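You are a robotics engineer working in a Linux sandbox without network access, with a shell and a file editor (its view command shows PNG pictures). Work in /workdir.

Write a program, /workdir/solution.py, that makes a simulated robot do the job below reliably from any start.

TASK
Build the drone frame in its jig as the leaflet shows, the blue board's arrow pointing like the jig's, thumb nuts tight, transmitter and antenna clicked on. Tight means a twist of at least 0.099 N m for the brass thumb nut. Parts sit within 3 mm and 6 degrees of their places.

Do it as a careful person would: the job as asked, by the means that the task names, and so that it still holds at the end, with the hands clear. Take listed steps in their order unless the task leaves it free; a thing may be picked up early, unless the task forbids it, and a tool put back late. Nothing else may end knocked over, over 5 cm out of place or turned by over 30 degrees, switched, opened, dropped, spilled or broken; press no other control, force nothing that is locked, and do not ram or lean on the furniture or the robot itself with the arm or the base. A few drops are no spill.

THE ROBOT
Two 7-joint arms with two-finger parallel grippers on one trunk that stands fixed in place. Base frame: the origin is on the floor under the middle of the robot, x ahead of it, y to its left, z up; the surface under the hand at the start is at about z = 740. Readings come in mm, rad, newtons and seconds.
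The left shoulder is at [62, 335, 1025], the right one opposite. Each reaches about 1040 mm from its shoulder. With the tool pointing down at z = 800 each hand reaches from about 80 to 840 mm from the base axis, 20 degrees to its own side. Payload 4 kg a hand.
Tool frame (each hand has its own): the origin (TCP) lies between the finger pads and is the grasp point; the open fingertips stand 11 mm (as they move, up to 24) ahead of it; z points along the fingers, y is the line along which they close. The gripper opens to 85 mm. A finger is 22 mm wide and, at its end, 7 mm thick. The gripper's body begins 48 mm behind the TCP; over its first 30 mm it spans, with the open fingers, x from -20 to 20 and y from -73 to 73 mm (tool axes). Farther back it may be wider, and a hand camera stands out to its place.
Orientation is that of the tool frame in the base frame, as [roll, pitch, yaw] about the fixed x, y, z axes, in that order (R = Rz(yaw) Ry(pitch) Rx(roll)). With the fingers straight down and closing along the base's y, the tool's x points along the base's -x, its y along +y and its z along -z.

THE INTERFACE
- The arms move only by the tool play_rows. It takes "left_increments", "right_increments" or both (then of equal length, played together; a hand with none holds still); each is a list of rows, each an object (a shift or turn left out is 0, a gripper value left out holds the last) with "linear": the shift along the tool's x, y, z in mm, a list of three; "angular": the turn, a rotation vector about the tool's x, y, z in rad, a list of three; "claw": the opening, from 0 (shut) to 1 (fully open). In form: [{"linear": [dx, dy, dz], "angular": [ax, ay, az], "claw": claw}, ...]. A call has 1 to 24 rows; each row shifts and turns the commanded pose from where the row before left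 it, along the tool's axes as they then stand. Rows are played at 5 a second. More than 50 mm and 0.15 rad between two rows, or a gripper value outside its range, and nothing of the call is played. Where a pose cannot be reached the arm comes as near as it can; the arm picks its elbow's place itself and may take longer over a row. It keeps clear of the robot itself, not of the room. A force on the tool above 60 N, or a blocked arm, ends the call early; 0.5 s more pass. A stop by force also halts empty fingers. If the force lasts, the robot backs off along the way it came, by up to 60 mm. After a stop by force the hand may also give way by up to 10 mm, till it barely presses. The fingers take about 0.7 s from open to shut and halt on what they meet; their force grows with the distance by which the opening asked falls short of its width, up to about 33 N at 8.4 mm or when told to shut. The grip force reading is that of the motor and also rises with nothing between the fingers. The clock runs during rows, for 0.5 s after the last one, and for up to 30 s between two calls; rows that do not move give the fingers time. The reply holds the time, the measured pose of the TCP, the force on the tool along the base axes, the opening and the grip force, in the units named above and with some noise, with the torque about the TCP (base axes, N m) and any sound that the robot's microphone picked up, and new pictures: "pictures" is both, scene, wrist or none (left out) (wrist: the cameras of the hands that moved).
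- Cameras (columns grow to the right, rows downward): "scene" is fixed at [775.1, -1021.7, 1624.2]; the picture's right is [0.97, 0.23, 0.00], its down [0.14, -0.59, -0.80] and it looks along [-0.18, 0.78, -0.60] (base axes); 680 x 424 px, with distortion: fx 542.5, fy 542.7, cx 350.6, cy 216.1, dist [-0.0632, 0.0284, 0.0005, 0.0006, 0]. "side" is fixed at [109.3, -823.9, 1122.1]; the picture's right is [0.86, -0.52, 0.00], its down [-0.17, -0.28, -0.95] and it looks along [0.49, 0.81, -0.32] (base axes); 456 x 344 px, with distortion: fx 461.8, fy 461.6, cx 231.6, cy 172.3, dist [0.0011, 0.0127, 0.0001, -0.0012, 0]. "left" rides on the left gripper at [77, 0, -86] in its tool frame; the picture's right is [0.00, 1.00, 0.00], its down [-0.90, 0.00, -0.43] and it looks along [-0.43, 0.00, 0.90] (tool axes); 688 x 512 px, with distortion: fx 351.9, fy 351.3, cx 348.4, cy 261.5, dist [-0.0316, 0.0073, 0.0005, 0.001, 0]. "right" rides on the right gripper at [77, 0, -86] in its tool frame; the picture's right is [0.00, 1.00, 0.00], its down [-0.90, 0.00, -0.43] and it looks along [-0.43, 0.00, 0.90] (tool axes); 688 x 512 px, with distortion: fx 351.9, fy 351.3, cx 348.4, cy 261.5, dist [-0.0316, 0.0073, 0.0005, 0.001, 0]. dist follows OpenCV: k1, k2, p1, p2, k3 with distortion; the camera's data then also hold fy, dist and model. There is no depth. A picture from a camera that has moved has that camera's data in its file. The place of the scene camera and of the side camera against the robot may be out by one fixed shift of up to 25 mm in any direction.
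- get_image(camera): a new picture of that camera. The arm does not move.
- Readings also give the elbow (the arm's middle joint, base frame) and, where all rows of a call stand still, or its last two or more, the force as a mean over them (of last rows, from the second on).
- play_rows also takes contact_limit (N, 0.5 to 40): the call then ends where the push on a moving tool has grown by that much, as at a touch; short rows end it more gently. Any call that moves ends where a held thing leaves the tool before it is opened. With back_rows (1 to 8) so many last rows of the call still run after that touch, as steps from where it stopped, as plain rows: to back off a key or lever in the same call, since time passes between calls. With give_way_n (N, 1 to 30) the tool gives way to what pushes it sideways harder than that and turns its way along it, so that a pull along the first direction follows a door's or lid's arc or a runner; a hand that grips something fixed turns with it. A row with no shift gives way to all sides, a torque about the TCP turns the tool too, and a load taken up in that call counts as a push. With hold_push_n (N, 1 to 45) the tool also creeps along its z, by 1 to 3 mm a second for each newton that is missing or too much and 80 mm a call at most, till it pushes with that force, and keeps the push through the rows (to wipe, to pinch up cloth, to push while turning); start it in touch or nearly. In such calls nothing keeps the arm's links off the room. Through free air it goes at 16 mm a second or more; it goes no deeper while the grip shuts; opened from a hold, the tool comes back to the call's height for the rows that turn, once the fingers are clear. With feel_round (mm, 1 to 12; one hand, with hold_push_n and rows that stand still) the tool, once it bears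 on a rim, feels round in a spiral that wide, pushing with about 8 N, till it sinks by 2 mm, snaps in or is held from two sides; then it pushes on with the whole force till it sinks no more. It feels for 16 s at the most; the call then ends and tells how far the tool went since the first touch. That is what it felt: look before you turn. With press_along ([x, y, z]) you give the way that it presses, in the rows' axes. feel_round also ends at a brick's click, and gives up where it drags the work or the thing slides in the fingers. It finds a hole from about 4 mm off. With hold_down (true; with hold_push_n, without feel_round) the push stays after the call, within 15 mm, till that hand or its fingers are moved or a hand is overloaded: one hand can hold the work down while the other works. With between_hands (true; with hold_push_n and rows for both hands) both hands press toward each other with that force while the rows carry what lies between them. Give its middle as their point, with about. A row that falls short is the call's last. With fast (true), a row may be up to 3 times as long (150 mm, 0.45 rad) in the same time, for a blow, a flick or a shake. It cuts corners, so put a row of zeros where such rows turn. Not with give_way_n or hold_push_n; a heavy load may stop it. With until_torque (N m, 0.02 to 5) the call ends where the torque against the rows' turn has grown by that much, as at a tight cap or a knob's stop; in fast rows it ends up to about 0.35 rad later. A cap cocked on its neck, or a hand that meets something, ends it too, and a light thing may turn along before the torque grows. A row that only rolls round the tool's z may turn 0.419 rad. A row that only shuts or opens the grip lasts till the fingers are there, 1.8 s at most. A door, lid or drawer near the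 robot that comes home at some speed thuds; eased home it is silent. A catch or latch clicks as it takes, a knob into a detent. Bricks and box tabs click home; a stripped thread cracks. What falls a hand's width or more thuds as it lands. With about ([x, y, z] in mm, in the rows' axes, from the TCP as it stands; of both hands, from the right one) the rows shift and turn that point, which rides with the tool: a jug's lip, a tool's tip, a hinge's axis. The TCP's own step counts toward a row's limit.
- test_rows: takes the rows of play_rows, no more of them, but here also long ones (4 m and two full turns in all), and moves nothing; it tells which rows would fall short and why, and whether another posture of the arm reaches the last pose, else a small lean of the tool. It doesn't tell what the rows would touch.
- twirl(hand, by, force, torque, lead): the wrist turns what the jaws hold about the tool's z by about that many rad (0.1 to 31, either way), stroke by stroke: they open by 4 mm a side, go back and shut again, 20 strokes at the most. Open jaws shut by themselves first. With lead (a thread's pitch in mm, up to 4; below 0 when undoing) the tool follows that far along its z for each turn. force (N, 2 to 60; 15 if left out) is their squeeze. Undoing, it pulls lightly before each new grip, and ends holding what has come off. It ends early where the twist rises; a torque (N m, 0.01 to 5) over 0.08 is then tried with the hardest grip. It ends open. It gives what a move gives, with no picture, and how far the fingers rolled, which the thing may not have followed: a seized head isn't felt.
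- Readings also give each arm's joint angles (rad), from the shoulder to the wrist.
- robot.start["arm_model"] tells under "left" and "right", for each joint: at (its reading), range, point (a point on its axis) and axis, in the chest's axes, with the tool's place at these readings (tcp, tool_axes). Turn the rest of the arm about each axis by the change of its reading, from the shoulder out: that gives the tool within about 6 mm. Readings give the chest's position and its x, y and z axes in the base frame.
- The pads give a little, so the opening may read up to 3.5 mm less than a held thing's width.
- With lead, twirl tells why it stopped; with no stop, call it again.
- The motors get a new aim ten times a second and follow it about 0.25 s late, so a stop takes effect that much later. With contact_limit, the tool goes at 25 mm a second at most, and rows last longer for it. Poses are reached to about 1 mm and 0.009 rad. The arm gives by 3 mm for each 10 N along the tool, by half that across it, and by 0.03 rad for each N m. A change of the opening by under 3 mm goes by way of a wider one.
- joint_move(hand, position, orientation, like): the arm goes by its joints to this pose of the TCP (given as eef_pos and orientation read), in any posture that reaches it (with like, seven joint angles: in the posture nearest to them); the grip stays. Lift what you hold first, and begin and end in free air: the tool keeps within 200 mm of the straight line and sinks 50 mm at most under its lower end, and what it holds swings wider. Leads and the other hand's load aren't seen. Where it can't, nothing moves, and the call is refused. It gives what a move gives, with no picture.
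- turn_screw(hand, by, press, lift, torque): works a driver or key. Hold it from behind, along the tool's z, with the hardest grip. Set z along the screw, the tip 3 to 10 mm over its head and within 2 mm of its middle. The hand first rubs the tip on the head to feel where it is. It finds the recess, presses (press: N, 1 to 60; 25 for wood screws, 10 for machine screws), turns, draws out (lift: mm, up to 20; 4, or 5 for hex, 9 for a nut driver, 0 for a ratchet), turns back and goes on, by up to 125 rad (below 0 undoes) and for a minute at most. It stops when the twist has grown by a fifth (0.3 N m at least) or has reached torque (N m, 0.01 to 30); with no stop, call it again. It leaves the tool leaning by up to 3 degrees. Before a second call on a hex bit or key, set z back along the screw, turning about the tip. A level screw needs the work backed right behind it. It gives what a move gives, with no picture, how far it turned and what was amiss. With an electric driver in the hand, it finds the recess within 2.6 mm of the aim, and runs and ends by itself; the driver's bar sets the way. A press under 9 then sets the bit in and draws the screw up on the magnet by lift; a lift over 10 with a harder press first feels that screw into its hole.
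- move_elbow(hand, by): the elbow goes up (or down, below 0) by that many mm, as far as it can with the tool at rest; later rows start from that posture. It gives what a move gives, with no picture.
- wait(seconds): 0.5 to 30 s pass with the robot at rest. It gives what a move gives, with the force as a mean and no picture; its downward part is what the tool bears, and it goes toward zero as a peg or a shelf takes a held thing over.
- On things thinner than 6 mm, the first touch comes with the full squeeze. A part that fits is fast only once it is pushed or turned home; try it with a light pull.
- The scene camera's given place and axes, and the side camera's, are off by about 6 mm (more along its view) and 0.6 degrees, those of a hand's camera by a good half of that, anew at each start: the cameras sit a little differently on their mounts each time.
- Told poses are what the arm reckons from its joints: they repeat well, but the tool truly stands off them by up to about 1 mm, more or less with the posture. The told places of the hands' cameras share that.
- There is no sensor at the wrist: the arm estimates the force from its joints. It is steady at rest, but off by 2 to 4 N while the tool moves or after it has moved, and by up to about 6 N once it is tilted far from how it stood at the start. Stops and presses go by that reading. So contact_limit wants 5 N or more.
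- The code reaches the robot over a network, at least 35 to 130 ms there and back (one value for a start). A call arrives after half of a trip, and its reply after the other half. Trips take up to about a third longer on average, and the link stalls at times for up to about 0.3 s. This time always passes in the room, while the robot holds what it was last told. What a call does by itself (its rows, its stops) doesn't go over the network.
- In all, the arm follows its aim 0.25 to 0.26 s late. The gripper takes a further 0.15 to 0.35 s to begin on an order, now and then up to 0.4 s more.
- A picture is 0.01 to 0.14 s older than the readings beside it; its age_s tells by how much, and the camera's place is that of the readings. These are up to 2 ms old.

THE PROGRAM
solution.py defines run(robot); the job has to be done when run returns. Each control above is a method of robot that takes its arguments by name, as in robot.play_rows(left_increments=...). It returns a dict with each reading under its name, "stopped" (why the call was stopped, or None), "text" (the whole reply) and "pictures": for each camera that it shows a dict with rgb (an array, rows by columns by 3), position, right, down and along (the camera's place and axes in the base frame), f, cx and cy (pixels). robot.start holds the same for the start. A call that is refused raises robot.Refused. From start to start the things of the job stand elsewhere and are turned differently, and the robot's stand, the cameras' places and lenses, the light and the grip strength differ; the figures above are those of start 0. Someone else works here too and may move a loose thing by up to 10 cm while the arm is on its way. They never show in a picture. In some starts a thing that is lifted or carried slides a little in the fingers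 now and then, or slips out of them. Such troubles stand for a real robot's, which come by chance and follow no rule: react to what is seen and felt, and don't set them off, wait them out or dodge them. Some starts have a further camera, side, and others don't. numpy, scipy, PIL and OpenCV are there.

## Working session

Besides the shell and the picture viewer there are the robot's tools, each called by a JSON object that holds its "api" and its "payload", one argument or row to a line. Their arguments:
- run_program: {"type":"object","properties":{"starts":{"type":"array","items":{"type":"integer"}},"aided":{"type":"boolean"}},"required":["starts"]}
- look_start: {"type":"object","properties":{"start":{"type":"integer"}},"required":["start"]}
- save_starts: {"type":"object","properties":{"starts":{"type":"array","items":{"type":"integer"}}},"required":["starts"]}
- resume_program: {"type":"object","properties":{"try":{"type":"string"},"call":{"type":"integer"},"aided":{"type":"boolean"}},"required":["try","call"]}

Start 0 reads:
time: 0.0
left_eef_pos: [510.5, 363.9, 1034.9]
left_orientation: [-3.142, 0.0, -3.142]
left_wrist_force: [0.0, 0.0, 0.0]
left_wrist_torque: [0.0, 0.0, 0.0]
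left_finger_gap: 85.3
left_grip_force: 0.1
left_joint angles: [0.37, 0.393, 0.665, 1.473, -0.244, 1.36, -2.833]
left_elbow: [216.1, 277.2, 1411.9]
right_eef_pos: [449.9, -93.9, 1057.2]
right_orientation: [-3.141, 0.002, -3.14]
right_wrist_force: [0.0, 0.0, 0.0]
right_wrist_torque: [0.0, 0.0, 0.0]
right_finger_gap: 85.3
right_grip_force: 0.0
right_joint angles: [0.328, 0.375, -0.321, 1.379, 0.117, 1.405, 2.496]
right_elbow: [206.0, -286.0, 1417.1]
chest position: [-0.0, -0.1, 1024.6]
chest axes: [[1.0, 0.0004, 0.0], [-0.0004, 1.0, 0.0], [0.0, 0.0, 1.0]]
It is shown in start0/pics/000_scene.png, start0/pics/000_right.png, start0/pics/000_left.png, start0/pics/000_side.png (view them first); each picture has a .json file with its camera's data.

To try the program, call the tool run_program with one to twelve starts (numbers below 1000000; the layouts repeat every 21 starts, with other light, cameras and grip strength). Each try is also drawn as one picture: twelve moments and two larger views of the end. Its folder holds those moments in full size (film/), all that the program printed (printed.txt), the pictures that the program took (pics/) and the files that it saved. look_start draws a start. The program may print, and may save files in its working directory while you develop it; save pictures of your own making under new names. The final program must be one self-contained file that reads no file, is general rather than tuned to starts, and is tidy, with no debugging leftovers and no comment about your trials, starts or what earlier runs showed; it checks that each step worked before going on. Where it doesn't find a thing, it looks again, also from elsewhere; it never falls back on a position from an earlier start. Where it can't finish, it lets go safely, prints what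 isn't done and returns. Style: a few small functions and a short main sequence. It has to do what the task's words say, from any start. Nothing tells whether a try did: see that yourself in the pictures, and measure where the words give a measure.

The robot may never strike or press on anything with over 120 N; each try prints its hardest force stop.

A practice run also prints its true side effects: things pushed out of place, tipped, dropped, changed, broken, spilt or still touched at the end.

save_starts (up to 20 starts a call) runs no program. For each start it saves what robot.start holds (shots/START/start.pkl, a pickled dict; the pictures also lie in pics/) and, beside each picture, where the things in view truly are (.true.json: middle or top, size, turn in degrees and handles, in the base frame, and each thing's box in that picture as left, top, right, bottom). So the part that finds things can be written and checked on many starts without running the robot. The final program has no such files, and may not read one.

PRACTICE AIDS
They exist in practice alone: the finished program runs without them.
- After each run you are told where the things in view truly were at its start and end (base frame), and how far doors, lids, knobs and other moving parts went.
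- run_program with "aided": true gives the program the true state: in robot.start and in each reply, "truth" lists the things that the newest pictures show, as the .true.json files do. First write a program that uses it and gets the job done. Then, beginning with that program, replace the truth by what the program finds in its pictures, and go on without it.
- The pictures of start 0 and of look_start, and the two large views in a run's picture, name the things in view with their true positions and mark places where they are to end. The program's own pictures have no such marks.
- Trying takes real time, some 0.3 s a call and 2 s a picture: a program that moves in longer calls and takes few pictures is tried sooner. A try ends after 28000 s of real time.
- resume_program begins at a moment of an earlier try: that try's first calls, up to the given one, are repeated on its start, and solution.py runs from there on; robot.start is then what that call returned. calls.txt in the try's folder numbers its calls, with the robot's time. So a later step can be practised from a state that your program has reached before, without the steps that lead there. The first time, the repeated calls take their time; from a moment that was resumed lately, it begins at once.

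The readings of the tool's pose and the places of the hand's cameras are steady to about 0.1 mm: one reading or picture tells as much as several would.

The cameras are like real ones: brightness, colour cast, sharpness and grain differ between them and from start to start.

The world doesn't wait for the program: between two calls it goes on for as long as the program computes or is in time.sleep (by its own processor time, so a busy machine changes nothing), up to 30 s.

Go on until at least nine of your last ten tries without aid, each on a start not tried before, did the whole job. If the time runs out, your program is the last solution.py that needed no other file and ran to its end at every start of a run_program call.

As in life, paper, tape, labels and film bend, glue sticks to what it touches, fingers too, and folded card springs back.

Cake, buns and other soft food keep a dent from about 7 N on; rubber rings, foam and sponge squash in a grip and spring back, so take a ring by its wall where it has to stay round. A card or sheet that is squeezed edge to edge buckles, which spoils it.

```bash
cd /workdir; ls -laR . | head -50; cat start0/pics/*.json; nproc; free -g; python3 -V
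```

```text
.:
total 16
drwxr-xr-x  4 agent agent 4096 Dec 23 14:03 .
drwxr-xr-x 22 root  root  4096 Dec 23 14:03 ..
drwxr-xr-x  2 agent agent 4096 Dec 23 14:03 pics
drwxr-xr-x  3 agent agent 4096 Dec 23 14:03 start0

./pics:
total 8
drwxr-xr-x 2 agent agent 4096 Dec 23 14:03 .
drwxr-xr-x 4 agent agent 4096 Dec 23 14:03 ..

./start0:
total 12
drwxr-xr-x 3 agent agent 4096 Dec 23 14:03 .
drwxr-xr-x 4 agent agent 4096 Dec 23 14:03 ..
drwxr-xr-x 2 agent agent 4096 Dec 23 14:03 pics

./start0/pics:
total 1500
drwxr-xr-x 2 agent agent   4096 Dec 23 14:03 .
drwxr-xr-x 3 agent agent   4096 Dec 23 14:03 ..
-rw-r--r-- 1 agent agent    268 Jan  1  1970 000_left.json
-rw-r--r-- 1 agent agent 407411 Jan  1  1970 000_left.png
-rw-r--r-- 1 agent agent    267 Jan  1  1970 000_right.json
-rw-r--r-- 1 agent agent 439344 Jan  1  1970 000_right.png
-rw-r--r-- 1 agent agent    273 Jan  1  1970 000_scene.json
-rw-r--r-- 1 agent agent 411806 Jan  1  1970 000_scene.png
-rw-r--r-- 1 agent agent    274 Jan  1  1970 000_side.json
-rw-r--r-- 1 agent agent 244496 Jan  1  1970 000_side.png
{"position": [434.8, 364.0, 1121.8], "right": [-0.0006, 1.0, -0.0003], "down": [0.9024, 0.0007, 0.4309], "along": [0.4309, 0.0, -0.9024], "f": 351.9, "cx": 348.4, "cy": 261.5, "fy": 351.3, "dist": [-0.0316, 0.0073, 0.0005, 0.001, 0], "model": "radial", "age_s": 0.042}{"position": [372.4, -93.7, 1142.8], "right": [-0.0015, 1.0, 0.0004], "down": [0.902, 0.0012, 0.4318], "along": [0.4318, 0.0011, -0.902], "f": 351.9, "cx": 348.4, "cy": 261.5, "fy": 351.3, "dist": [-0.0316, 0.0073, 0.0005, 0.001, 0], "model": "radial", "age_s": 0.04}{"position": [775.1, -1021.7, 1624.2], "right": [0.9736, 0.2281, 0.0], "down": [0.1375, -0.587, -0.7978], "along": [-0.182, 0.7768, -0.6029], "f": 542.5, "cx": 350.6, "cy": 216.1, "fy": 542.7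, "dist": [-0.0632, 0.0284, 0.0005, 0.0006, 0], "model": "radial", "age_s": 0.118}{"position": [109.3, -823.9, 1122.1], "right": [0.8554, -0.518, 0.0], "down": [-0.1676, -0.2767, -0.9462], "along": [0.4901, 0.8094, -0.3235], "f": 461.8, "cx": 231.6, "cy": 172.3, "fy": 461.6, "dist": [0.0011, 0.0127, 0.0001, -0.0012, 0], "model": "radial", "age_s": 0.108}2
               total        used        free      shared  buff/cache   available
Mem:               3           0           3           0           0           3
Swap:              0           0           0
Python 3.13.15
```

View /workdir/start0/pics/000_scene.png

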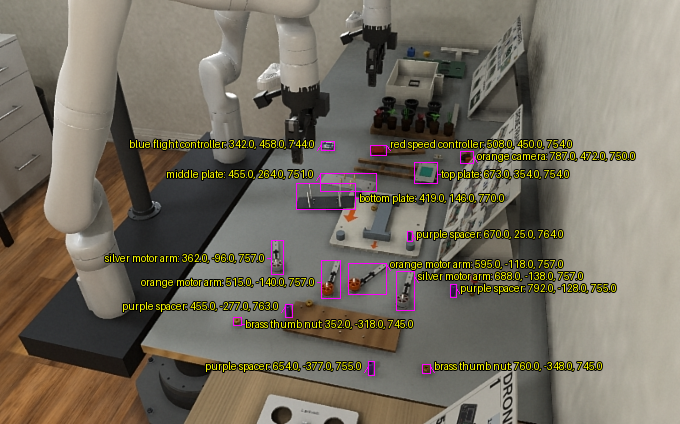

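View /workdir/start0/pics/000_right.png

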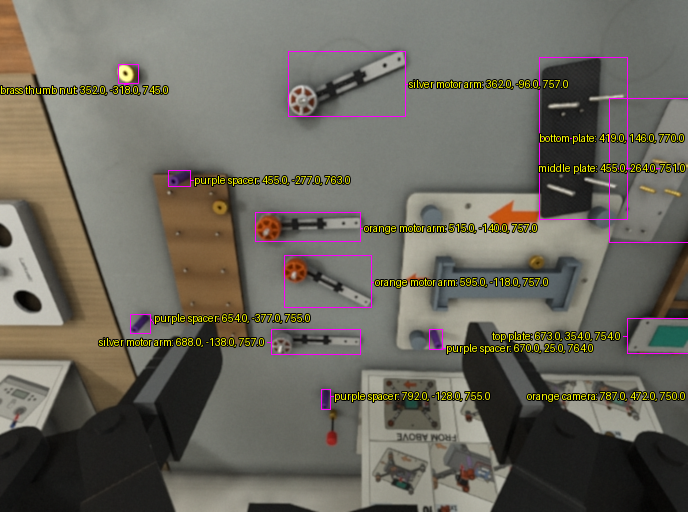

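View /workdir/start0/pics/000_left.png

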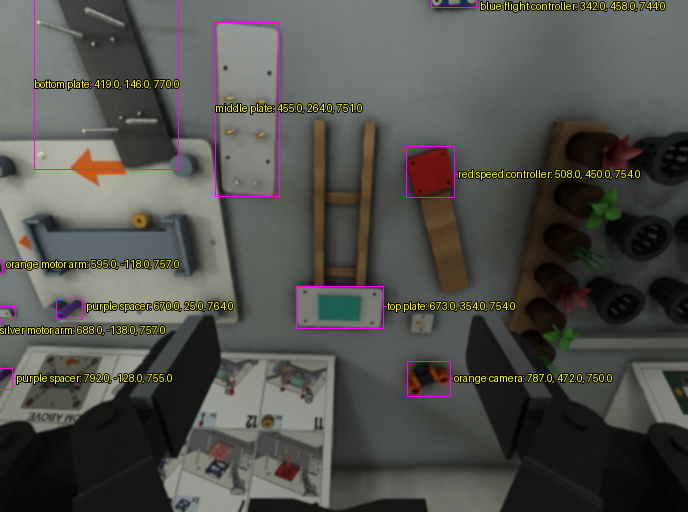

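View /workdir/start0/pics/000_side.png

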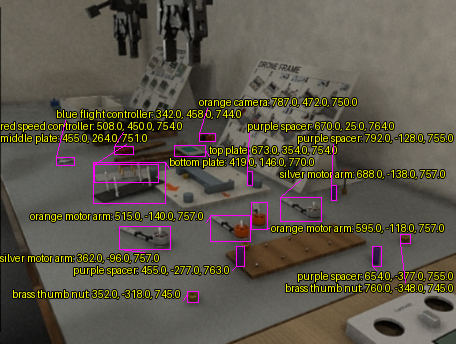

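{"api": "save_starts", "payload": {
  "starts": [0,1,2,3,4,5,6,7,8,9,10,11,12,13,14,15,16,17,18,19]
}}

```text
shots/0: start.pkl, pics/000_scene.true.json, pics/000_right.true.json, pics/000_left.true.json, pics/000_side.true.json
shots/1: start.pkl, pics/000_scene.true.json, pics/000_right.true.json, pics/000_left.true.json, pics/000_side.true.json
shots/2: start.pkl, pics/000_scene.true.json, pics/000_right.true.json, pics/000_left.true.json, pics/000_side.true.json
shots/3: start.pkl, pics/000_scene.true.json, pics/000_right.true.json, pics/000_left.true.json, pics/000_side.true.json
shots/4: start.pkl, pics/000_scene.true.json, pics/000_right.true.json, pics/000_left.true.json, pics/000_side.true.json
shots/5: start.pkl, pics/000_scene.true.json, pics/000_right.true.json, pics/000_left.true.json, pics/000_side.true.json
shots/6: start.pkl, pics/000_scene.true.json, pics/000_right.true.json, pics/000_left.true.json, pics/000_side.true.json
shots/7: start.pkl, pics/000_scene.true.json, pics/000_right.true.json, pics/000_left.true.json, pics/000_side.true.json
shots/8: start.pkl, pics/000_scene.true.json, pics/000_right.true.json, pics/000_left.true.json, pics/000_side.true.json
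shots/9: start.pkl, pics/000_scene.true.json, pics/000_right.true.json, pics/000_left.true.json, pics/000_side.true.json
shots/10: start.pkl, pics/000_scene.true.json, pics/000_right.true.json, pics/000_left.true.json, pics/000_side.true.json
shots/11: start.pkl, pics/000_scene.true.json, pics/000_right.true.json, pics/000_left.true.json, pics/000_side.true.json
shots/12: start.pkl, pics/000_scene.true.json, pics/000_right.true.json, pics/000_left.true.json, pics/000_side.true.json
shots/13: start.pkl, pics/000_scene.true.json, pics/000_right.true.json, pics/000_left.true.json, pics/000_side.true.json
shots/14: start.pkl, pics/000_scene.true.json, pics/000_right.true.json, pics/000_left.true.json, pics/000_side.true.json
shots/15: start.pkl, pics/000_scene.true.json, pics/000_right.true.json, pics/000_left.true.json, pics/000_side.true.json
shots/16: start.pkl, pics/000_scene.true.json, pics/000_right.true.json, pics/000_left.true.json, pics/000_side.true.json
shots/17: start.pkl, pics/000_scene.true.json, pics/000_right.true.json, pics/000_left.true.json, pics/000_side.true.json
shots/18: start.pkl, pics/000_scene.true.json, pics/000_right.true.json, pics/000_left.true.json, pics/000_side.true.json
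shots/19: start.pkl, pics/000_scene.true.json, pics/000_right.true.json, pics/000_left.true.json, pics/000_side.true.json
```

{"api": "look_start", "payload": {
  "start": 1
}}

```text
time: 0.0
left_eef_pos: [519.4, 158.7, 989.2]
left_orientation: [3.141, 0.0, 3.141]
left_wrist_force: [0.0, 0.0, 0.0]
left_wrist_torque: [0.0, 0.0, 0.0]
left_finger_gap: 85.1
left_grip_force: 0.1
left_joint angles: [0.052, 0.529, -0.497, 1.405, 0.253, 1.272, 2.574]
left_elbow: [268.8, 324.9, 1389.9]
right_eef_pos: [474.3, -266.2, 1055.2]
right_orientation: [3.142, 0.002, 3.141]
right_wrist_force: [0.0, 0.0, 0.0]
right_wrist_torque: [0.0, 0.0, 0.0]
right_finger_gap: 85.1
right_grip_force: 0.0
right_joint angles: [-0.639, 0.599, -1.367, 1.489, 0.586, 1.524, 2.424]
right_elbow: [239.8, -477.0, 1376.0]
chest position: [0.0, -0.1, 1024.8]
chest axes: [[1.0, 0.0004, 0.0], [-0.0004, 1.0, 0.0], [0.0, 0.0, 1.0]]
pictures: runs/002_start1/pics/000_scene.png, runs/002_start1/pics/000_right.png, runs/002_start1/pics/000_left.png, runs/002_start1/pics/000_side.png
```

```bash
cd /workdir; ls shots/0 shots/0/pics; cat shots/0/pics/000_scene.true.json; echo; cat shots/0/pics/000_right.true.json; python3 -c "
import pickle
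d=pickle.load(open('shots/0/start.pkl','rb'))
for k,v in d.items():
    if k=='pictures':
        for c,p in v.items(): print(c,{a:(b if a!='rgb' else b.shape) for a,b in p.items()})
    else: print(k,v)
"; pip list 2>/dev/null; which gcc g++ cc
```

```text
shots/0:
pics
start.pkl

shots/0/pics:
000_left.json
000_left.png
000_left.true.json
000_right.json
000_right.png
000_right.true.json
000_scene.json
000_scene.png
000_scene.true.json
000_side.json
000_side.png
000_side.true.json
{"time_s": 0.0, "things": [{"name": "bottom plate", "centre": [419.0, 146.0, 770.0], "size": [160.0, 58.0, 50.0], "yaw": -169.0, "tilt": 4, "foot_top_z": [740.0, 801.0], "box": [296, 183, 355, 209]}, {"name": "middle plate", "centre": [455.0, 264.0, 751.0], "size": [158.0, 56.0, 22.0], "yaw": 174.0, "tilt": 0, "foot_top_z": [740.0, 762.0], "box": [320, 173, 376, 191]}, {"name": "top plate", "centre": [673.0, 354.0, 754.0], "size": [104.0, 56.0, 4.0], "yaw": -92.0, "tilt": 0, "foot_top_z": [752.0, 756.0], "box": [414, 162, 437, 183]}, {"name": "orange motor arm", "centre": [515.0, -140.0, 757.0], "size": [123.0, 30.0, 35.0], "yaw": -88.0, "tilt": 0, "foot_top_z": [740.0, 775.0], "box": [321, 260, 340, 298]}, {"name": "orange motor arm", "centre": [595.0, -118.0, 757.0], "size": [123.0, 30.0, 35.0], "yaw": -120.0, "tilt": 0, "foot_top_z": [740.0, 775.0], "box": [348, 263, 386, 294]}, {"name": "silver motor arm", "centre": [362.0, -96.0, 757.0], "size": [123.0, 30.0, 35.0], "yaw": -68.0, "tilt": 0, "foot_top_z": [740.0, 775.0], "box": [271, 240, 283, 274]}, {"name": "silver motor arm", "centre": [688.0, -138.0, 757.0], "size": [123.0, 30.0, 35.0], "yaw": -92.0, "tilt": 0, "foot_top_z": [740.0, 775.0], "box": [396, 271, 414, 310]}, {"name": "purple spacer", "centre": [654.0, -377.0, 755.0], "size":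 [11.0, 11.0, 30.0], "yaw": -144.0, "tilt": 0, "foot_top_z": [740.0, 770.0], "box": [368, 361, 374, 375]}, {"name": "purple spacer", "centre": [792.0, -128.0, 755.0], "size": [11.0, 11.0, 30.0], "yaw": 69.0, "tilt": 0, "foot_top_z": [740.0, 770.0], "box": [450, 284, 456, 297]}, {"name": "purple spacer", "centre": [455.0, -277.0, 763.0], "size": [11.0, 11.0, 30.0], "yaw": -1.0, "tilt": 0, "foot_top_z": [748.0, 778.0], "box": [285, 304, 292, 317]}, {"name": "purple spacer", "centre": [670.0, 25.0, 764.0], "size": [11.0, 11.0, 30.0], "yaw": -99.0, "tilt": 0, "foot_top_z": [749.0, 779.0], "box": [407, 231, 412, 241]}, {"name": "red speed controller", "centre": [508.0, 450.0, 754.0], "size": [42.0, 42.0, 7.0], "yaw": -72.0, "tilt": 0, "foot_top_z": [750.0, 757.0], "box": [370, 145, 386, 155]}, {"name": "blue flight controller", "centre": [342.0, 458.0, 744.0], "size": [39.0, 39.0, 8.0], "yaw": -177.0, "tilt": 0, "foot_top_z": [740.0, 748.0], "box": [321, 141, 334, 150]}, {"name": "orange camera", "centre": [787.0, 472.0, 750.0], "size": [42.0, 59.0, 20.0], "yaw": -151.0, "tilt": 0, "foot_top_z": [740.0, 760.0], "box": [460, 151, 473, 163]}, {"name": "brass thumb nut", "centre": [760.0, -348.0, 745.0], "size": [16.0, 16.0, 11.0], "yaw": -49.0, "tilt": 0, "foot_top_z": [740.0, 751.0], "box": [422, 364, 430, 373]}, {"name": "brass thumb nut", "centre": [352.0, -318.0, 745.0], "size": [16.0, 16.0, 11.0], "yaw": 34.0, "tilt": 0, "foot_top_z": [740.0, 751.0], "box": [233, 317, 241, 325]}]}
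{"time_s": 0.0, "things": [{"name": "bottom plate", "centre": [419.0, 146.0, 770.0], "size": [160.0, 58.0, 50.0], "yaw": -169.0, "tilt": 4, "foot_top_z": [740.0, 801.0], "box": [539, 57, 627, 219]}, {"name": "middle plate", "centre": [455.0, 264.0, 751.0], "size": [158.0, 56.0, 22.0], "yaw": 174.0, "tilt": 0, "foot_top_z": [740.0, 762.0], "box": [609, 98, 709, 242]}, {"name": "top plate", "centre": [673.0, 354.0, 754.0], "size": [104.0, 56.0, 4.0], "yaw": -92.0, "tilt": 0, "foot_top_z": [752.0, 756.0], "box": [627, 318, 709, 353]}, {"name": "orange motor arm", "centre": [515.0, -140.0, 757.0], "size": [123.0, 30.0, 35.0], "yaw": -88.0, "tilt": 0, "foot_top_z": [740.0, 775.0], "box": [255, 212, 360, 241]}, {"name": "orange motor arm", "centre": [595.0, -118.0, 757.0], "size": [123.0, 30.0, 35.0], "yaw": -120.0, "tilt": 0, "foot_top_z": [740.0, 775.0], "box": [284, 255, 371, 307]}, {"name": "silver motor arm", "centre": [362.0, -96.0, 757.0], "size": [123.0, 30.0, 35.0], "yaw": -68.0, "tilt": 0, "foot_top_z": [740.0, 775.0], "box": [288, 51, 405, 116]}, {"name": "silver motor arm", "centre": [688.0, -138.0, 757.0], "size": [123.0, 30.0, 35.0], "yaw": -92.0, "tilt": 0, "foot_top_z": [740.0, 775.0], "box": [271, 329, 360, 354]}, {"name": "purple spacer", "centre": [654.0, -377.0, 755.0], "size": [11.0, 11.0, 30.0], "yaw": -144.0, "tilt": 0, "foot_top_z": [740.0, 770.0], "box": [130, 314, 150, 333]}, {"name": "purple spacer", "centre": [792.0, -128.0, 755.0], "size": [11.0, 11.0, 30.0], "yaw": 69.0, "tilt": 0, "foot_top_z": [740.0, 770.0], "box": [321, 389, 330, 409]}, {"name": "purple spacer", "centre": [455.0, -277.0, 763.0], "size": [11.0, 11.0, 30.0], "yaw": -1.0, "tilt": 0, "foot_top_z": [748.0, 778.0], "box": [168, 170, 190, 186]}, {"name": "purple spacer", "centre": [670.0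, 25.0, 764.0], "size": [11.0, 11.0, 30.0], "yaw": -99.0, "tilt": 0, "foot_top_z": [749.0, 779.0], "box": [429, 329, 442, 349]}, {"name": "red speed controller", "centre": [508.0, 450.0, 754.0], "size": [42.0, 42.0, 7.0], "yaw": -72.0, "tilt": 0, "foot_top_z": [750.0, 757.0]}, {"name": "blue flight controller", "centre": [342.0, 458.0, 744.0], "size": [39.0, 39.0, 8.0], "yaw": -177.0, "tilt": 0, "foot_top_z": [740.0, 748.0]}, {"name": "orange camera", "centre": [787.0, 472.0, 750.0], "size": [42.0, 59.0, 20.0], "yaw": -151.0, "tilt": 0, "foot_top_z": [740.0, 760.0], "box": [688, 383, 709, 412]}, {"name": "brass thumb nut", "centre": [760.0, -348.0, 745.0], "size": [16.0, 16.0, 11.0], "yaw": -49.0, "tilt": 0, "foot_top_z": [740.0, 751.0]}, {"name": "brass thumb nut", "centre": [352.0, -318.0, 745.0], "size": [16.0, 16.0, 11.0], "yaw": 34.0, "tilt": 0, "foot_top_z": [740.0, 751.0], "box": [118, 64, 138, 83]}]}stopped None
text time: 0.0
left_eef_pos: [510.5, 363.9, 1034.9]
left_orientation: [-3.142, 0.0, -3.142]
left_wrist_force: [0.0, 0.0, 0.0]
left_wrist_torque: [0.0, 0.0, 0.0]
left_finger_gap: 85.3
left_grip_force: 0.1
left_joint angles: [0.37, 0.393, 0.665, 1.473, -0.244, 1.36, -2.833]
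left_elbow: [216.1, 277.2, 1411.9]
right_eef_pos: [449.9, -93.9, 1057.2]
right_orientation: [-3.141, 0.002, -3.14]
right_wrist_force: [0.0, 0.0, 0.0]
right_wrist_torque: [0.0, 0.0, 0.0]
right_finger_gap: 85.3
right_grip_force: 0.0
right_joint angles: [0.328, 0.375, -0.321, 1.379, 0.117, 1.405, 2.496]
right_elbow: [206.0, -286.0, 1417.1]
chest position: [-0.0, -0.1, 1024.6]
chest axes: [[1.0, 0.0004, 0.0], [-0.0004, 1.0, 0.0], [0.0, 0.0, 1.0]]
time 0.0
left_eef_pos [510.5, 363.9, 1034.9]
left_orientation [-3.142, 0.0, -3.142]
left_wrist_force [0.0, 0.0, 0.0]
left_wrist_torque [0.0, 0.0, 0.0]
left_finger_gap 85.3
left_grip_force 0.1
left_joint angles [0.37, 0.393, 0.665, 1.473, -0.244, 1.36, -2.833]
left_elbow [216.1, 277.2, 1411.9]
right_eef_pos [449.9, -93.9, 1057.2]
right_orientation [-3.141, 0.002, -3.14]
right_wrist_force [0.0, 0.0, 0.0]
right_wrist_torque [0.0, 0.0, 0.0]
right_finger_gap 85.3
right_grip_force 0.0
right_joint angles [0.328, 0.375, -0.321, 1.379, 0.117, 1.405, 2.496]
right_elbow [206.0, -286.0, 1417.1]
chest position [-0.0, -0.1, 1024.6]
chest axes [[1.0, 0.0004, 0.0], [-0.0004, 1.0, 0.0], [0.0, 0.0, 1.0]]
scene {'position': array([  775.1, -1021.7,  1624.2]), 'right': array([0.9736, 0.2281, 0.    ]), 'down': array([ 0.1375, -0.587 , -0.7978]), 'along': array([-0.182 ,  0.7768, -0.6029]), 'f': 542.5, 'cx': 350.6, 'cy': 216.1, 'fy': 542.7, 'dist': array([-0.0632,  0.0284,  0.0005,  0.0006,  0.    ]), 'model': 'radial', 'age_s': 0.118, 'rgb': (424, 680, 3)}
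right {'position': array([ 372.4,  -93.7, 1142.8]), 'right': array([-1.5e-03,  1.0e+00,  4.0e-04]), 'down': array([0.902 , 0.0012, 0.4318]), 'along': array([ 0.4318,  0.0011, -0.902 ]), 'f': 351.9, 'cx': 348.4, 'cy': 261.5, 'fy': 351.3, 'dist': array([-0.0316,  0.0073,  0.0005,  0.001 ,  0.    ]), 'model': 'radial', 'age_s': 0.04, 'rgb': (512, 688, 3)}
left {'position': array([ 434.8,  364. , 1121.8]), 'right': array([-6.e-04,  1.e+00, -3.e-04]), 'down': array([9.024e-01, 7.000e-04, 4.309e-01]), 'along': array([ 0.4309,  0.    , -0.9024]), 'f': 351.9, 'cx': 348.4, 'cy': 261.5, 'fy': 351.3, 'dist': array([-0.0316,  0.0073,  0.0005,  0.001 ,  0.    ]), 'model': 'radial', 'age_s': 0.042, 'rgb': (512, 688, 3)}
side {'position': array([ 109.3, -823.9, 1122.1]), 'right': array([ 0.8554, -0.518 ,  0.    ]), 'down': array([-0.1676, -0.2767, -0.9462]), 'along': array([ 0.4901,  0.8094, -0.3235]), 'f': 461.8, 'cx': 231.6, 'cy': 172.3, 'fy': 461.6, 'dist': array([ 0.0011,  0.0127,  0.0001, -0.0012,  0.    ]), 'model': 'radial', 'age_s': 0.108, 'rgb': (344, 456, 3)}
arm_model {'left': {'at': [0.37001, 0.39357, 0.66462, 1.47288, -0.24435, 1.35891, -2.83302], 'range': [[-3.05433, 3.05433], [-2.19911, 2.19911], [-3.05433, 3.05433], [0.03491, 2.53073], [-3.05433, 3.05433], [-2.04204, 2.04204], [-3.05433, 3.05433]], 'point': [[60.0, 330.0, -128.4], [61.9, 335.0, 0.0], [139.5, 311.8, 194.3], [216.2, 276.6, 387.1], [411.9, 332.5, 341.8], [510.7, 363.8, 319.5], [510.8, 363.7, 152.1]], 'axis': [[0.0, 0.0, -1.0], [0.3616, 0.9323, 0.0], [0.3575, -0.1387, 0.9236], [-0.2464, 0.9399, 0.2365], [0.9315, 0.297, -0.2101], [-0.3038, 0.9527, -0.0001], [0.0002, 0.0, -1.0]], 'slides': [False, False, False, False, False, False, False], 'tcp': [510.8, 363.7, 10.0], 'tool_axes': [[-1.0, -0.0001, -0.0002], [-0.0001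, 1.0, 0.0], [0.0002, 0.0, -1.0]]}, 'right': {'at': [0.32742, 0.37472, -0.32044, 1.37811, 0.11729, 1.40586, 2.49669], 'range': [[-3.05433, 3.05433], [-2.19911, 2.19911], [-3.05433, 3.05433], [0.03491, 2.53073], [-3.05433, 3.05433], [-2.04204, 2.04204], [-3.05433, 3.05433]], 'point': [[60.0, -330.0, -128.4], [61.7, -335.1, 0.0], [136.7, -316.4, 195.8], [205.9, -286.5, 392.3], [366.4, -157.5, 359.1], [449.7, -94.4, 341.8], [449.8, -94.2, 174.4]], 'axis': [[0.0, 0.0, 1.0], [-0.3217, 0.9469, 0.0], [-0.3466, -0.1177, -0.9306], [-0.5828, 0.8044, 0.1153], [-0.7878, -0.594, 0.1629], [-0.6021, 0.7984, -0.0002], [-0.0012, -0.0007, 1.0]], 'slides': [False, False, False, False, False, False, False], 'tcp': [450.0, -94.1, 32.3], 'tool_axes': [[-1.0, -0.0012, -0.0012], [-0.0012, 1.0, 0.0007], [0.0012, 0.0007, -1.0]]}}which: no gcc in (/usr/local/sbin:/usr/local/bin:/usr/sbin:/usr/bin:/sbin:/bin)
which: no g++ in (/usr/local/sbin:/usr/local/bin:/usr/sbin:/usr/bin:/sbin:/bin)
which: no cc in (/usr/local/sbin:/usr/local/bin:/usr/sbin:/usr/bin:/sbin:/bin)
```

View /workdir/runs/002_start1/pics/000_scene.png

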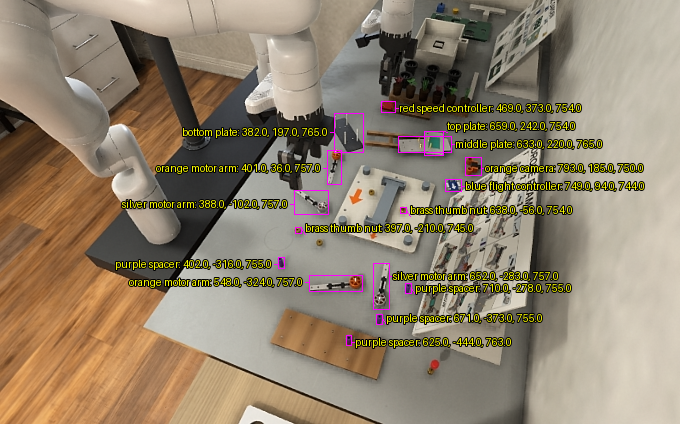

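View /workdir/view/sheet0.png

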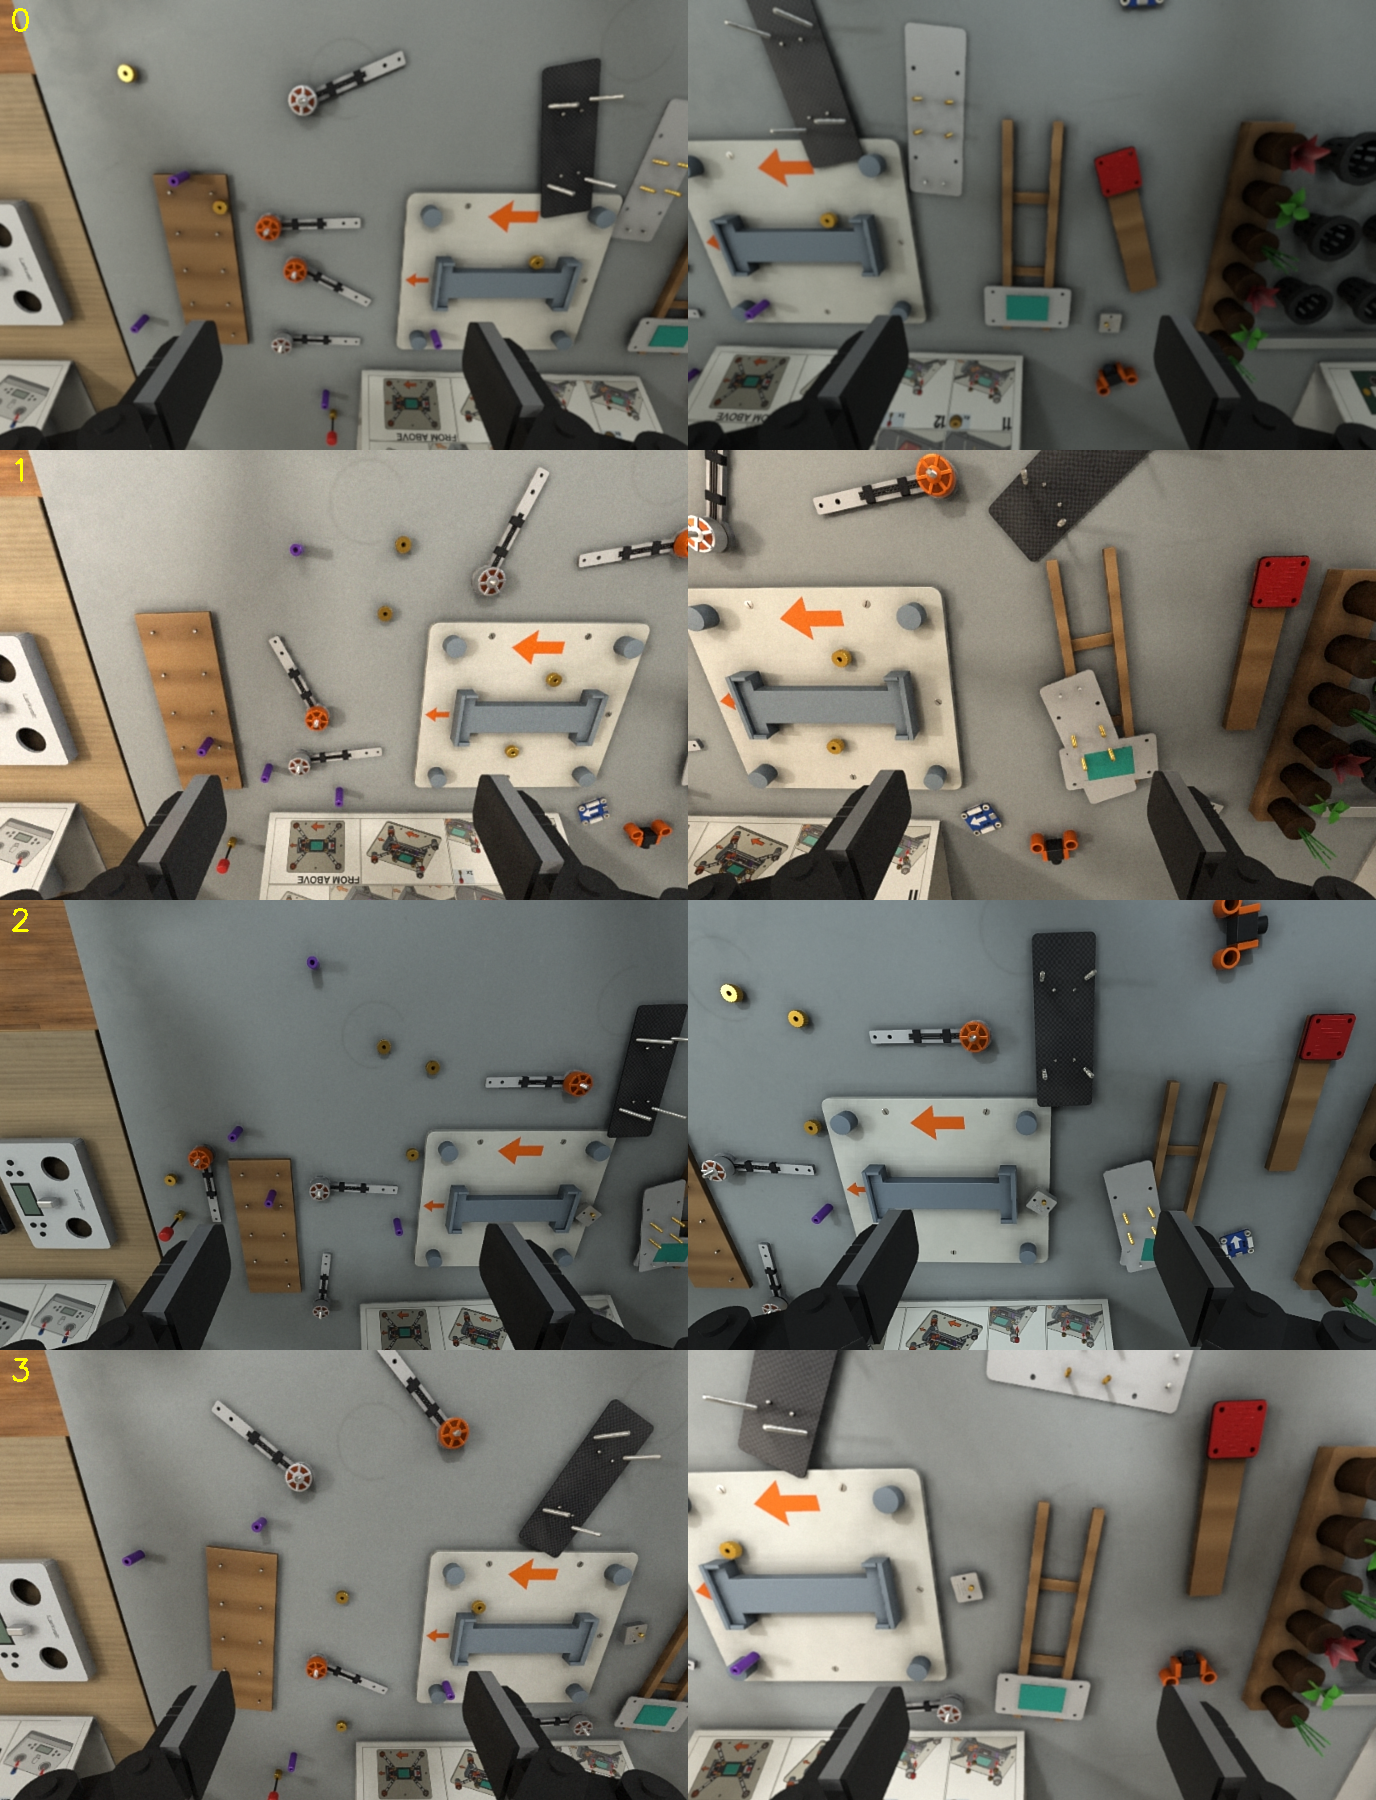

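```bash
cd /workdir; cat > lib0.py <<'E'
import numpy as np, cv2, pickle
from scipy.spatial.transform import Rotation as Rot

def down(yaw=0.0, pitch=0.0):
    return Rot.from_euler('z', yaw).as_matrix() @ Rot.from_euler('y', -pitch).as_matrix() @ np.diag([-1., 1, -1])

class Bot:
    def __init__(s, robot):
        s.r = robot; s.last = robot.start; s.n = 0
    def pose(s, h):
        return np.array(s.last[h + '_eef_pos']), Rot.from_euler('xyz', s.last[h + '_orientation']).as_matrix()
    def rows(s, h, p1, R1, step=45, turn=0.14):
        p0, R0 = s.pose(h)
        rv = Rot.from_matrix(R0.T @ R1).as_rotvec()
        n = int(max(1, np.ceil(np.linalg.norm(p1 - p0) / step), np.ceil(np.linalg.norm(rv) / turn)))
        out = []
        for i in range(n):
            R = R0 @ Rot.from_rotvec(rv * i / n).as_matrix()
            out.append(dict(linear=(R.T @ (p1 - p0) / n).tolist(), angular=(rv / n).tolist()))
        return out
    def play(s, h, rows, **k):
        for i in range(0, len(rows), 24):
            s.last = s.r.play_rows(**{h + '_increments': rows[i:i + 24]}, **k)
            if s.last['stopped']:
                print('STOP', s.last['stopped']); break
        return s.last
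    def go(s, h, p, R=None, step=45, **k):
        if R is None: R = s.pose(h)[1]
        s.play(h, s.rows(h, np.array(p, float), R, step), **k)
        print(h, 'go', np.round(p, 1), '->', s.last[h + '_eef_pos'], np.round(Rot.from_matrix(s.pose(h)[1] @ R.T).as_rotvec(), 4), s.last[h + '_wrist_force'], s.last[h+'_joint angles'], s.last['time'])
    def claw(s, h, c):
        s.play(h, [dict(claw=c), {}])
    def pic(s, h, name):
        r = s.r.get_image(camera=h)
        p = r['pictures'][h]
        d = dict(p); d['pose'] = s.pose(h) if h in ('left', 'right') else None; d['truth'] = r.get('truth')
        pickle.dump(d, open(name + '.pkl', 'wb'))
        return r
E
cat lib0.py > solution.py; cat >> solution.py <<'E'
def run(robot):
    b = Bot(robot)
    h='right'
    b.go('left', [450, 480, 1000], down())
    for i,(p,pitch) in enumerate([([640,90,1000],0.6),([740,20,1000],0.7),([740,160,1000],0.7),([720,160,900],0.6),([720,20,900],0.6)]):
        b.go(h, p, down(0,pitch))
        r=b.pic(h, f'leaf{i}')
    print(r['text']); print(r.keys()); print(b.last['text'])
E
```

```text
(no output)
```

{"api": "run_program", "payload": {
  "starts": [2],
  "aided": true
}}

```text
start 2: the program ran to its end; ended at 13 s after 11 calls; force stops 0; side effects: none; picture: runs/003_start2/film.png
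truly, at the start (base frame, mm): bottom plate middle [452.0, 236.0, 770.0], turned 2.0 degrees; middle plate middle [677.0, 335.0, 764.0], turned -163.0 degrees; top plate middle [722.0, 372.0, 754.0], turned -91.0 degrees; orange motor arm middle [606.0, -321.0, 757.0], turned -180.0 degrees; orange motor arm middle [463.0, 103.0, 757.0], turned 90.0 degrees; silver motor arm middle [611.0, -120.0, 757.0], turned -94.0 degrees; silver motor arm middle [788.0, -167.0, 757.0], turned -6.0 degrees; purple spacer middle [525.0, -270.0, 755.0], turned 9.0 degrees; purple spacer middle [616.0, -233.0, 763.0], turned -147.0 degrees; purple spacer middle [336.0, -163.0, 755.0], turned 170.0 degrees; purple spacer middle [669.0, -56.0, 755.0], turned 61.0 degrees; red speed controller middle [460.0, 493.0, 754.0], turned -89.0 degrees; blue flight controller middle [722.0, 474.0, 744.0], turned -157.0 degrees; orange camera middle [371.0, 389.0, 750.0], turned 101.0 degrees; brass thumb nut middle [445.0, -27.0, 745.0], turned -102.0 degrees; brass thumb nut middle [421.0, -86.0, 745.0], turned 153.0 degrees
truly, at the end (base frame, mm): bottom plate middle [452.0, 236.0, 770.0], turned 2.0 degrees; middle plate middle [677.0, 335.0, 764.0], turned -163.0 degrees; top plate middle [722.0, 372.0, 754.0], turned -91.0 degrees; orange motor arm middle [606.0, -321.0, 757.0], turned -180.0 degrees; orange motor arm middle [463.0, 103.0, 757.0], turned 90.0 degrees; silver motor arm middle [611.0, -120.0, 757.0], turned -94.0 degrees; silver motor arm middle [788.0, -167.0, 757.0], turned -6.0 degrees; purple spacer middle [525.0, -270.0, 755.0], turned 9.0 degrees; purple spacer middle [616.0, -233.0, 763.0], turned -147.0 degrees; purple spacer middle [336.0, -163.0, 755.0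], turned 170.0 degrees; purple spacer middle [669.0, -56.0, 755.0], turned 61.0 degrees; red speed controller middle [460.0, 493.0, 754.0], turned -89.0 degrees; blue flight controller middle [722.0, 474.0, 744.0], turned -157.0 degrees; orange camera middle [371.0, 389.0, 750.0], turned 101.0 degrees; brass thumb nut middle [445.0, -27.0, 745.0], turned -102.0 degrees; brass thumb nut middle [421.0, -86.0, 745.0], turned 153.0 degrees
left go [ 450  480 1000] -> [450.2, 481.7, 1000.1] [-0.0036 -0.003   0.0004] [2.1, -0.8, -1.4] [-1.077, 0.513, -1.075, 1.621, 0.463, 1.286, 3.067] 2.0
right go [ 640   90 1000] -> [640.0, 90.7, 999.9] [ 0.0005 -0.002  -0.0003] [-1.3, 2.0, 1.4] [0.653, 0.756, -0.316, 1.1, 0.792, 1.014, 1.967] 4.4
right go [ 740   20 1000] -> [740.4, 19.3, 999.8] [-0.0028  0.007   0.0033] [-0.3, 1.2, 0.6] [0.49, 0.796, -0.297, 1.072, 0.834, 0.862, 2.084] 5.7
right go [ 740  160 1000] -> [739.9, 160.2, 1000.7] [ 0.0035 -0.003  -0.0006] [-0.9, 1.6, 1.3] [0.74, 1.096, -0.284, 0.44, 0.81, 1.175, 2.18] 8.2
right go [720 160 900] -> [720.1, 159.8, 900.2] [-0.0013  0.001  -0.0015] [-1.4, 0.5, -0.2] [0.716, 1.145, -0.29, 0.593, 0.784, 1.077, 2.093] 10.4
right go [720  20 900] -> [720.0, 20.4, 897.8] [-0.0013 -0.002   0.0007] [0.3, 0.8, 1.3] [0.501, 0.883, -0.258, 1.182, 0.841, 0.747, 1.988] 12.7
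taken
dict_keys(['stopped', 'text', 'taken', 'truth', 'pictures'])
time: 12.7
left_eef_pos: [450.7, 480.5, 1000.5]
left_orientation: [3.141, 0.0, -3.141]
left_wrist_force: [1.7, -1.9, -1.2]
left_wrist_torque: [0.29, 0.27, -0.15]
left_finger_gap: 85.1
left_grip_force: 0.1
left_joint angles: [-1.068, 0.511, -1.07, 1.62, 0.464, 1.29, 3.063]
left_elbow: [149.0, 511.1, 1393.9]
right_eef_pos: [720.0, 20.4, 897.8]
right_orientation: [-3.14, 0.602, -3.14]
right_wrist_force: [0.3, 0.8, 1.3]
right_wrist_torque: [0.07, 0.39, 0.21]
right_finger_gap: 85.1
right_grip_force: 0.1
right_joint angles: [0.501, 0.883, -0.258, 1.182, 0.841, 0.747, 1.988]
right_elbow: [347.0, -179.1, 1293.0]
right joints allow a turn about the tool's z of: [6.109, -1.222]
chest position: [0.1, 0.0, 1024.7]
chest axes: [[1.0, 0.0, 0.0], [0.0, 1.0, 0.0], [0.0, 0.0, 1.0]]
```

```bash
cd /workdir; ls -R runs/003_start2 | head -60; cat runs/003_start2/calls.txt | cut -c1-200; cat > mont.py <<'E'
import sys,pickle,cv2,numpy as np
# mont.py out cols scale rot files...
out,cols,sc,rot=sys.argv[1],int(sys.argv[2]),float(sys.argv[3]),int(sys.argv[4])
ims=[]
for f in sys.argv[5:]:
    im=pickle.load(open(f,'rb'))['rgb'][...,::-1] if f.endswith('pkl') else cv2.imread(f)
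    if rot: im=im[::-1,::-1]
    im=cv2.resize(np.ascontiguousarray(im),None,fx=sc,fy=sc,interpolation=cv2.INTER_CUBIC if sc>1 else cv2.INTER_AREA)
    cv2.putText(im,f.split('/')[-1][:-4],(5,15),0,0.5,(0,255,255),1)
    ims.append(im)
H=max(i.shape[0] for i in ims);W=max(i.shape[1] for i in ims)
ims=[np.pad(i,((0,H-i.shape[0]),(0,W-i.shape[1]),(0,0))) for i in ims]
while len(ims)%cols: ims.append(ims[0]*0)
cv2.imwrite(out,np.vstack([np.hstack(ims[i:i+cols]) for i in range(0,len(ims),cols)]))
E
python3 mont.py view/a.png 2 1.3 1 runs/003_start2/leaf[1-4].pkl;python3 mont.py view/b.png 1 2 1 runs/003_start2/leaf0.pkl
```

```text
runs/003_start2:
calls.txt
film
film.png
leaf0.pkl
leaf1.pkl
leaf2.pkl
leaf3.pkl
leaf4.pkl
pics
printed.txt
solution.py

runs/003_start2/film:
00_0s.png
01_0s.png
02_6s.png
03_6s.png
04_6s.png
05_6s.png
06_13s.png
07_13s.png
08_13s.png
09_13s.png
10_13s.png
11_13s.png

runs/003_start2/pics:
000_left.json
000_left.png
000_right.json
000_right.png
000_scene.json
000_scene.png
000_side.json
000_side.png
003_right.json
003_right.png
006_right.json
006_right.png
008_right.json
008_right.png
010_right.json
010_right.png
013_right.json
013_right.png
1 2.0 s play_rows
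2 4.4 s play_rows
3 4.5 s get_image
4 5.7 s play_rows
5 5.9 s get_image
6 8.2 s play_rows
7 8.3 s get_image
8 10.4 s play_rows
9 10.5 s get_image
10 12.7 s play_rows
11 13.0 s get_image
```

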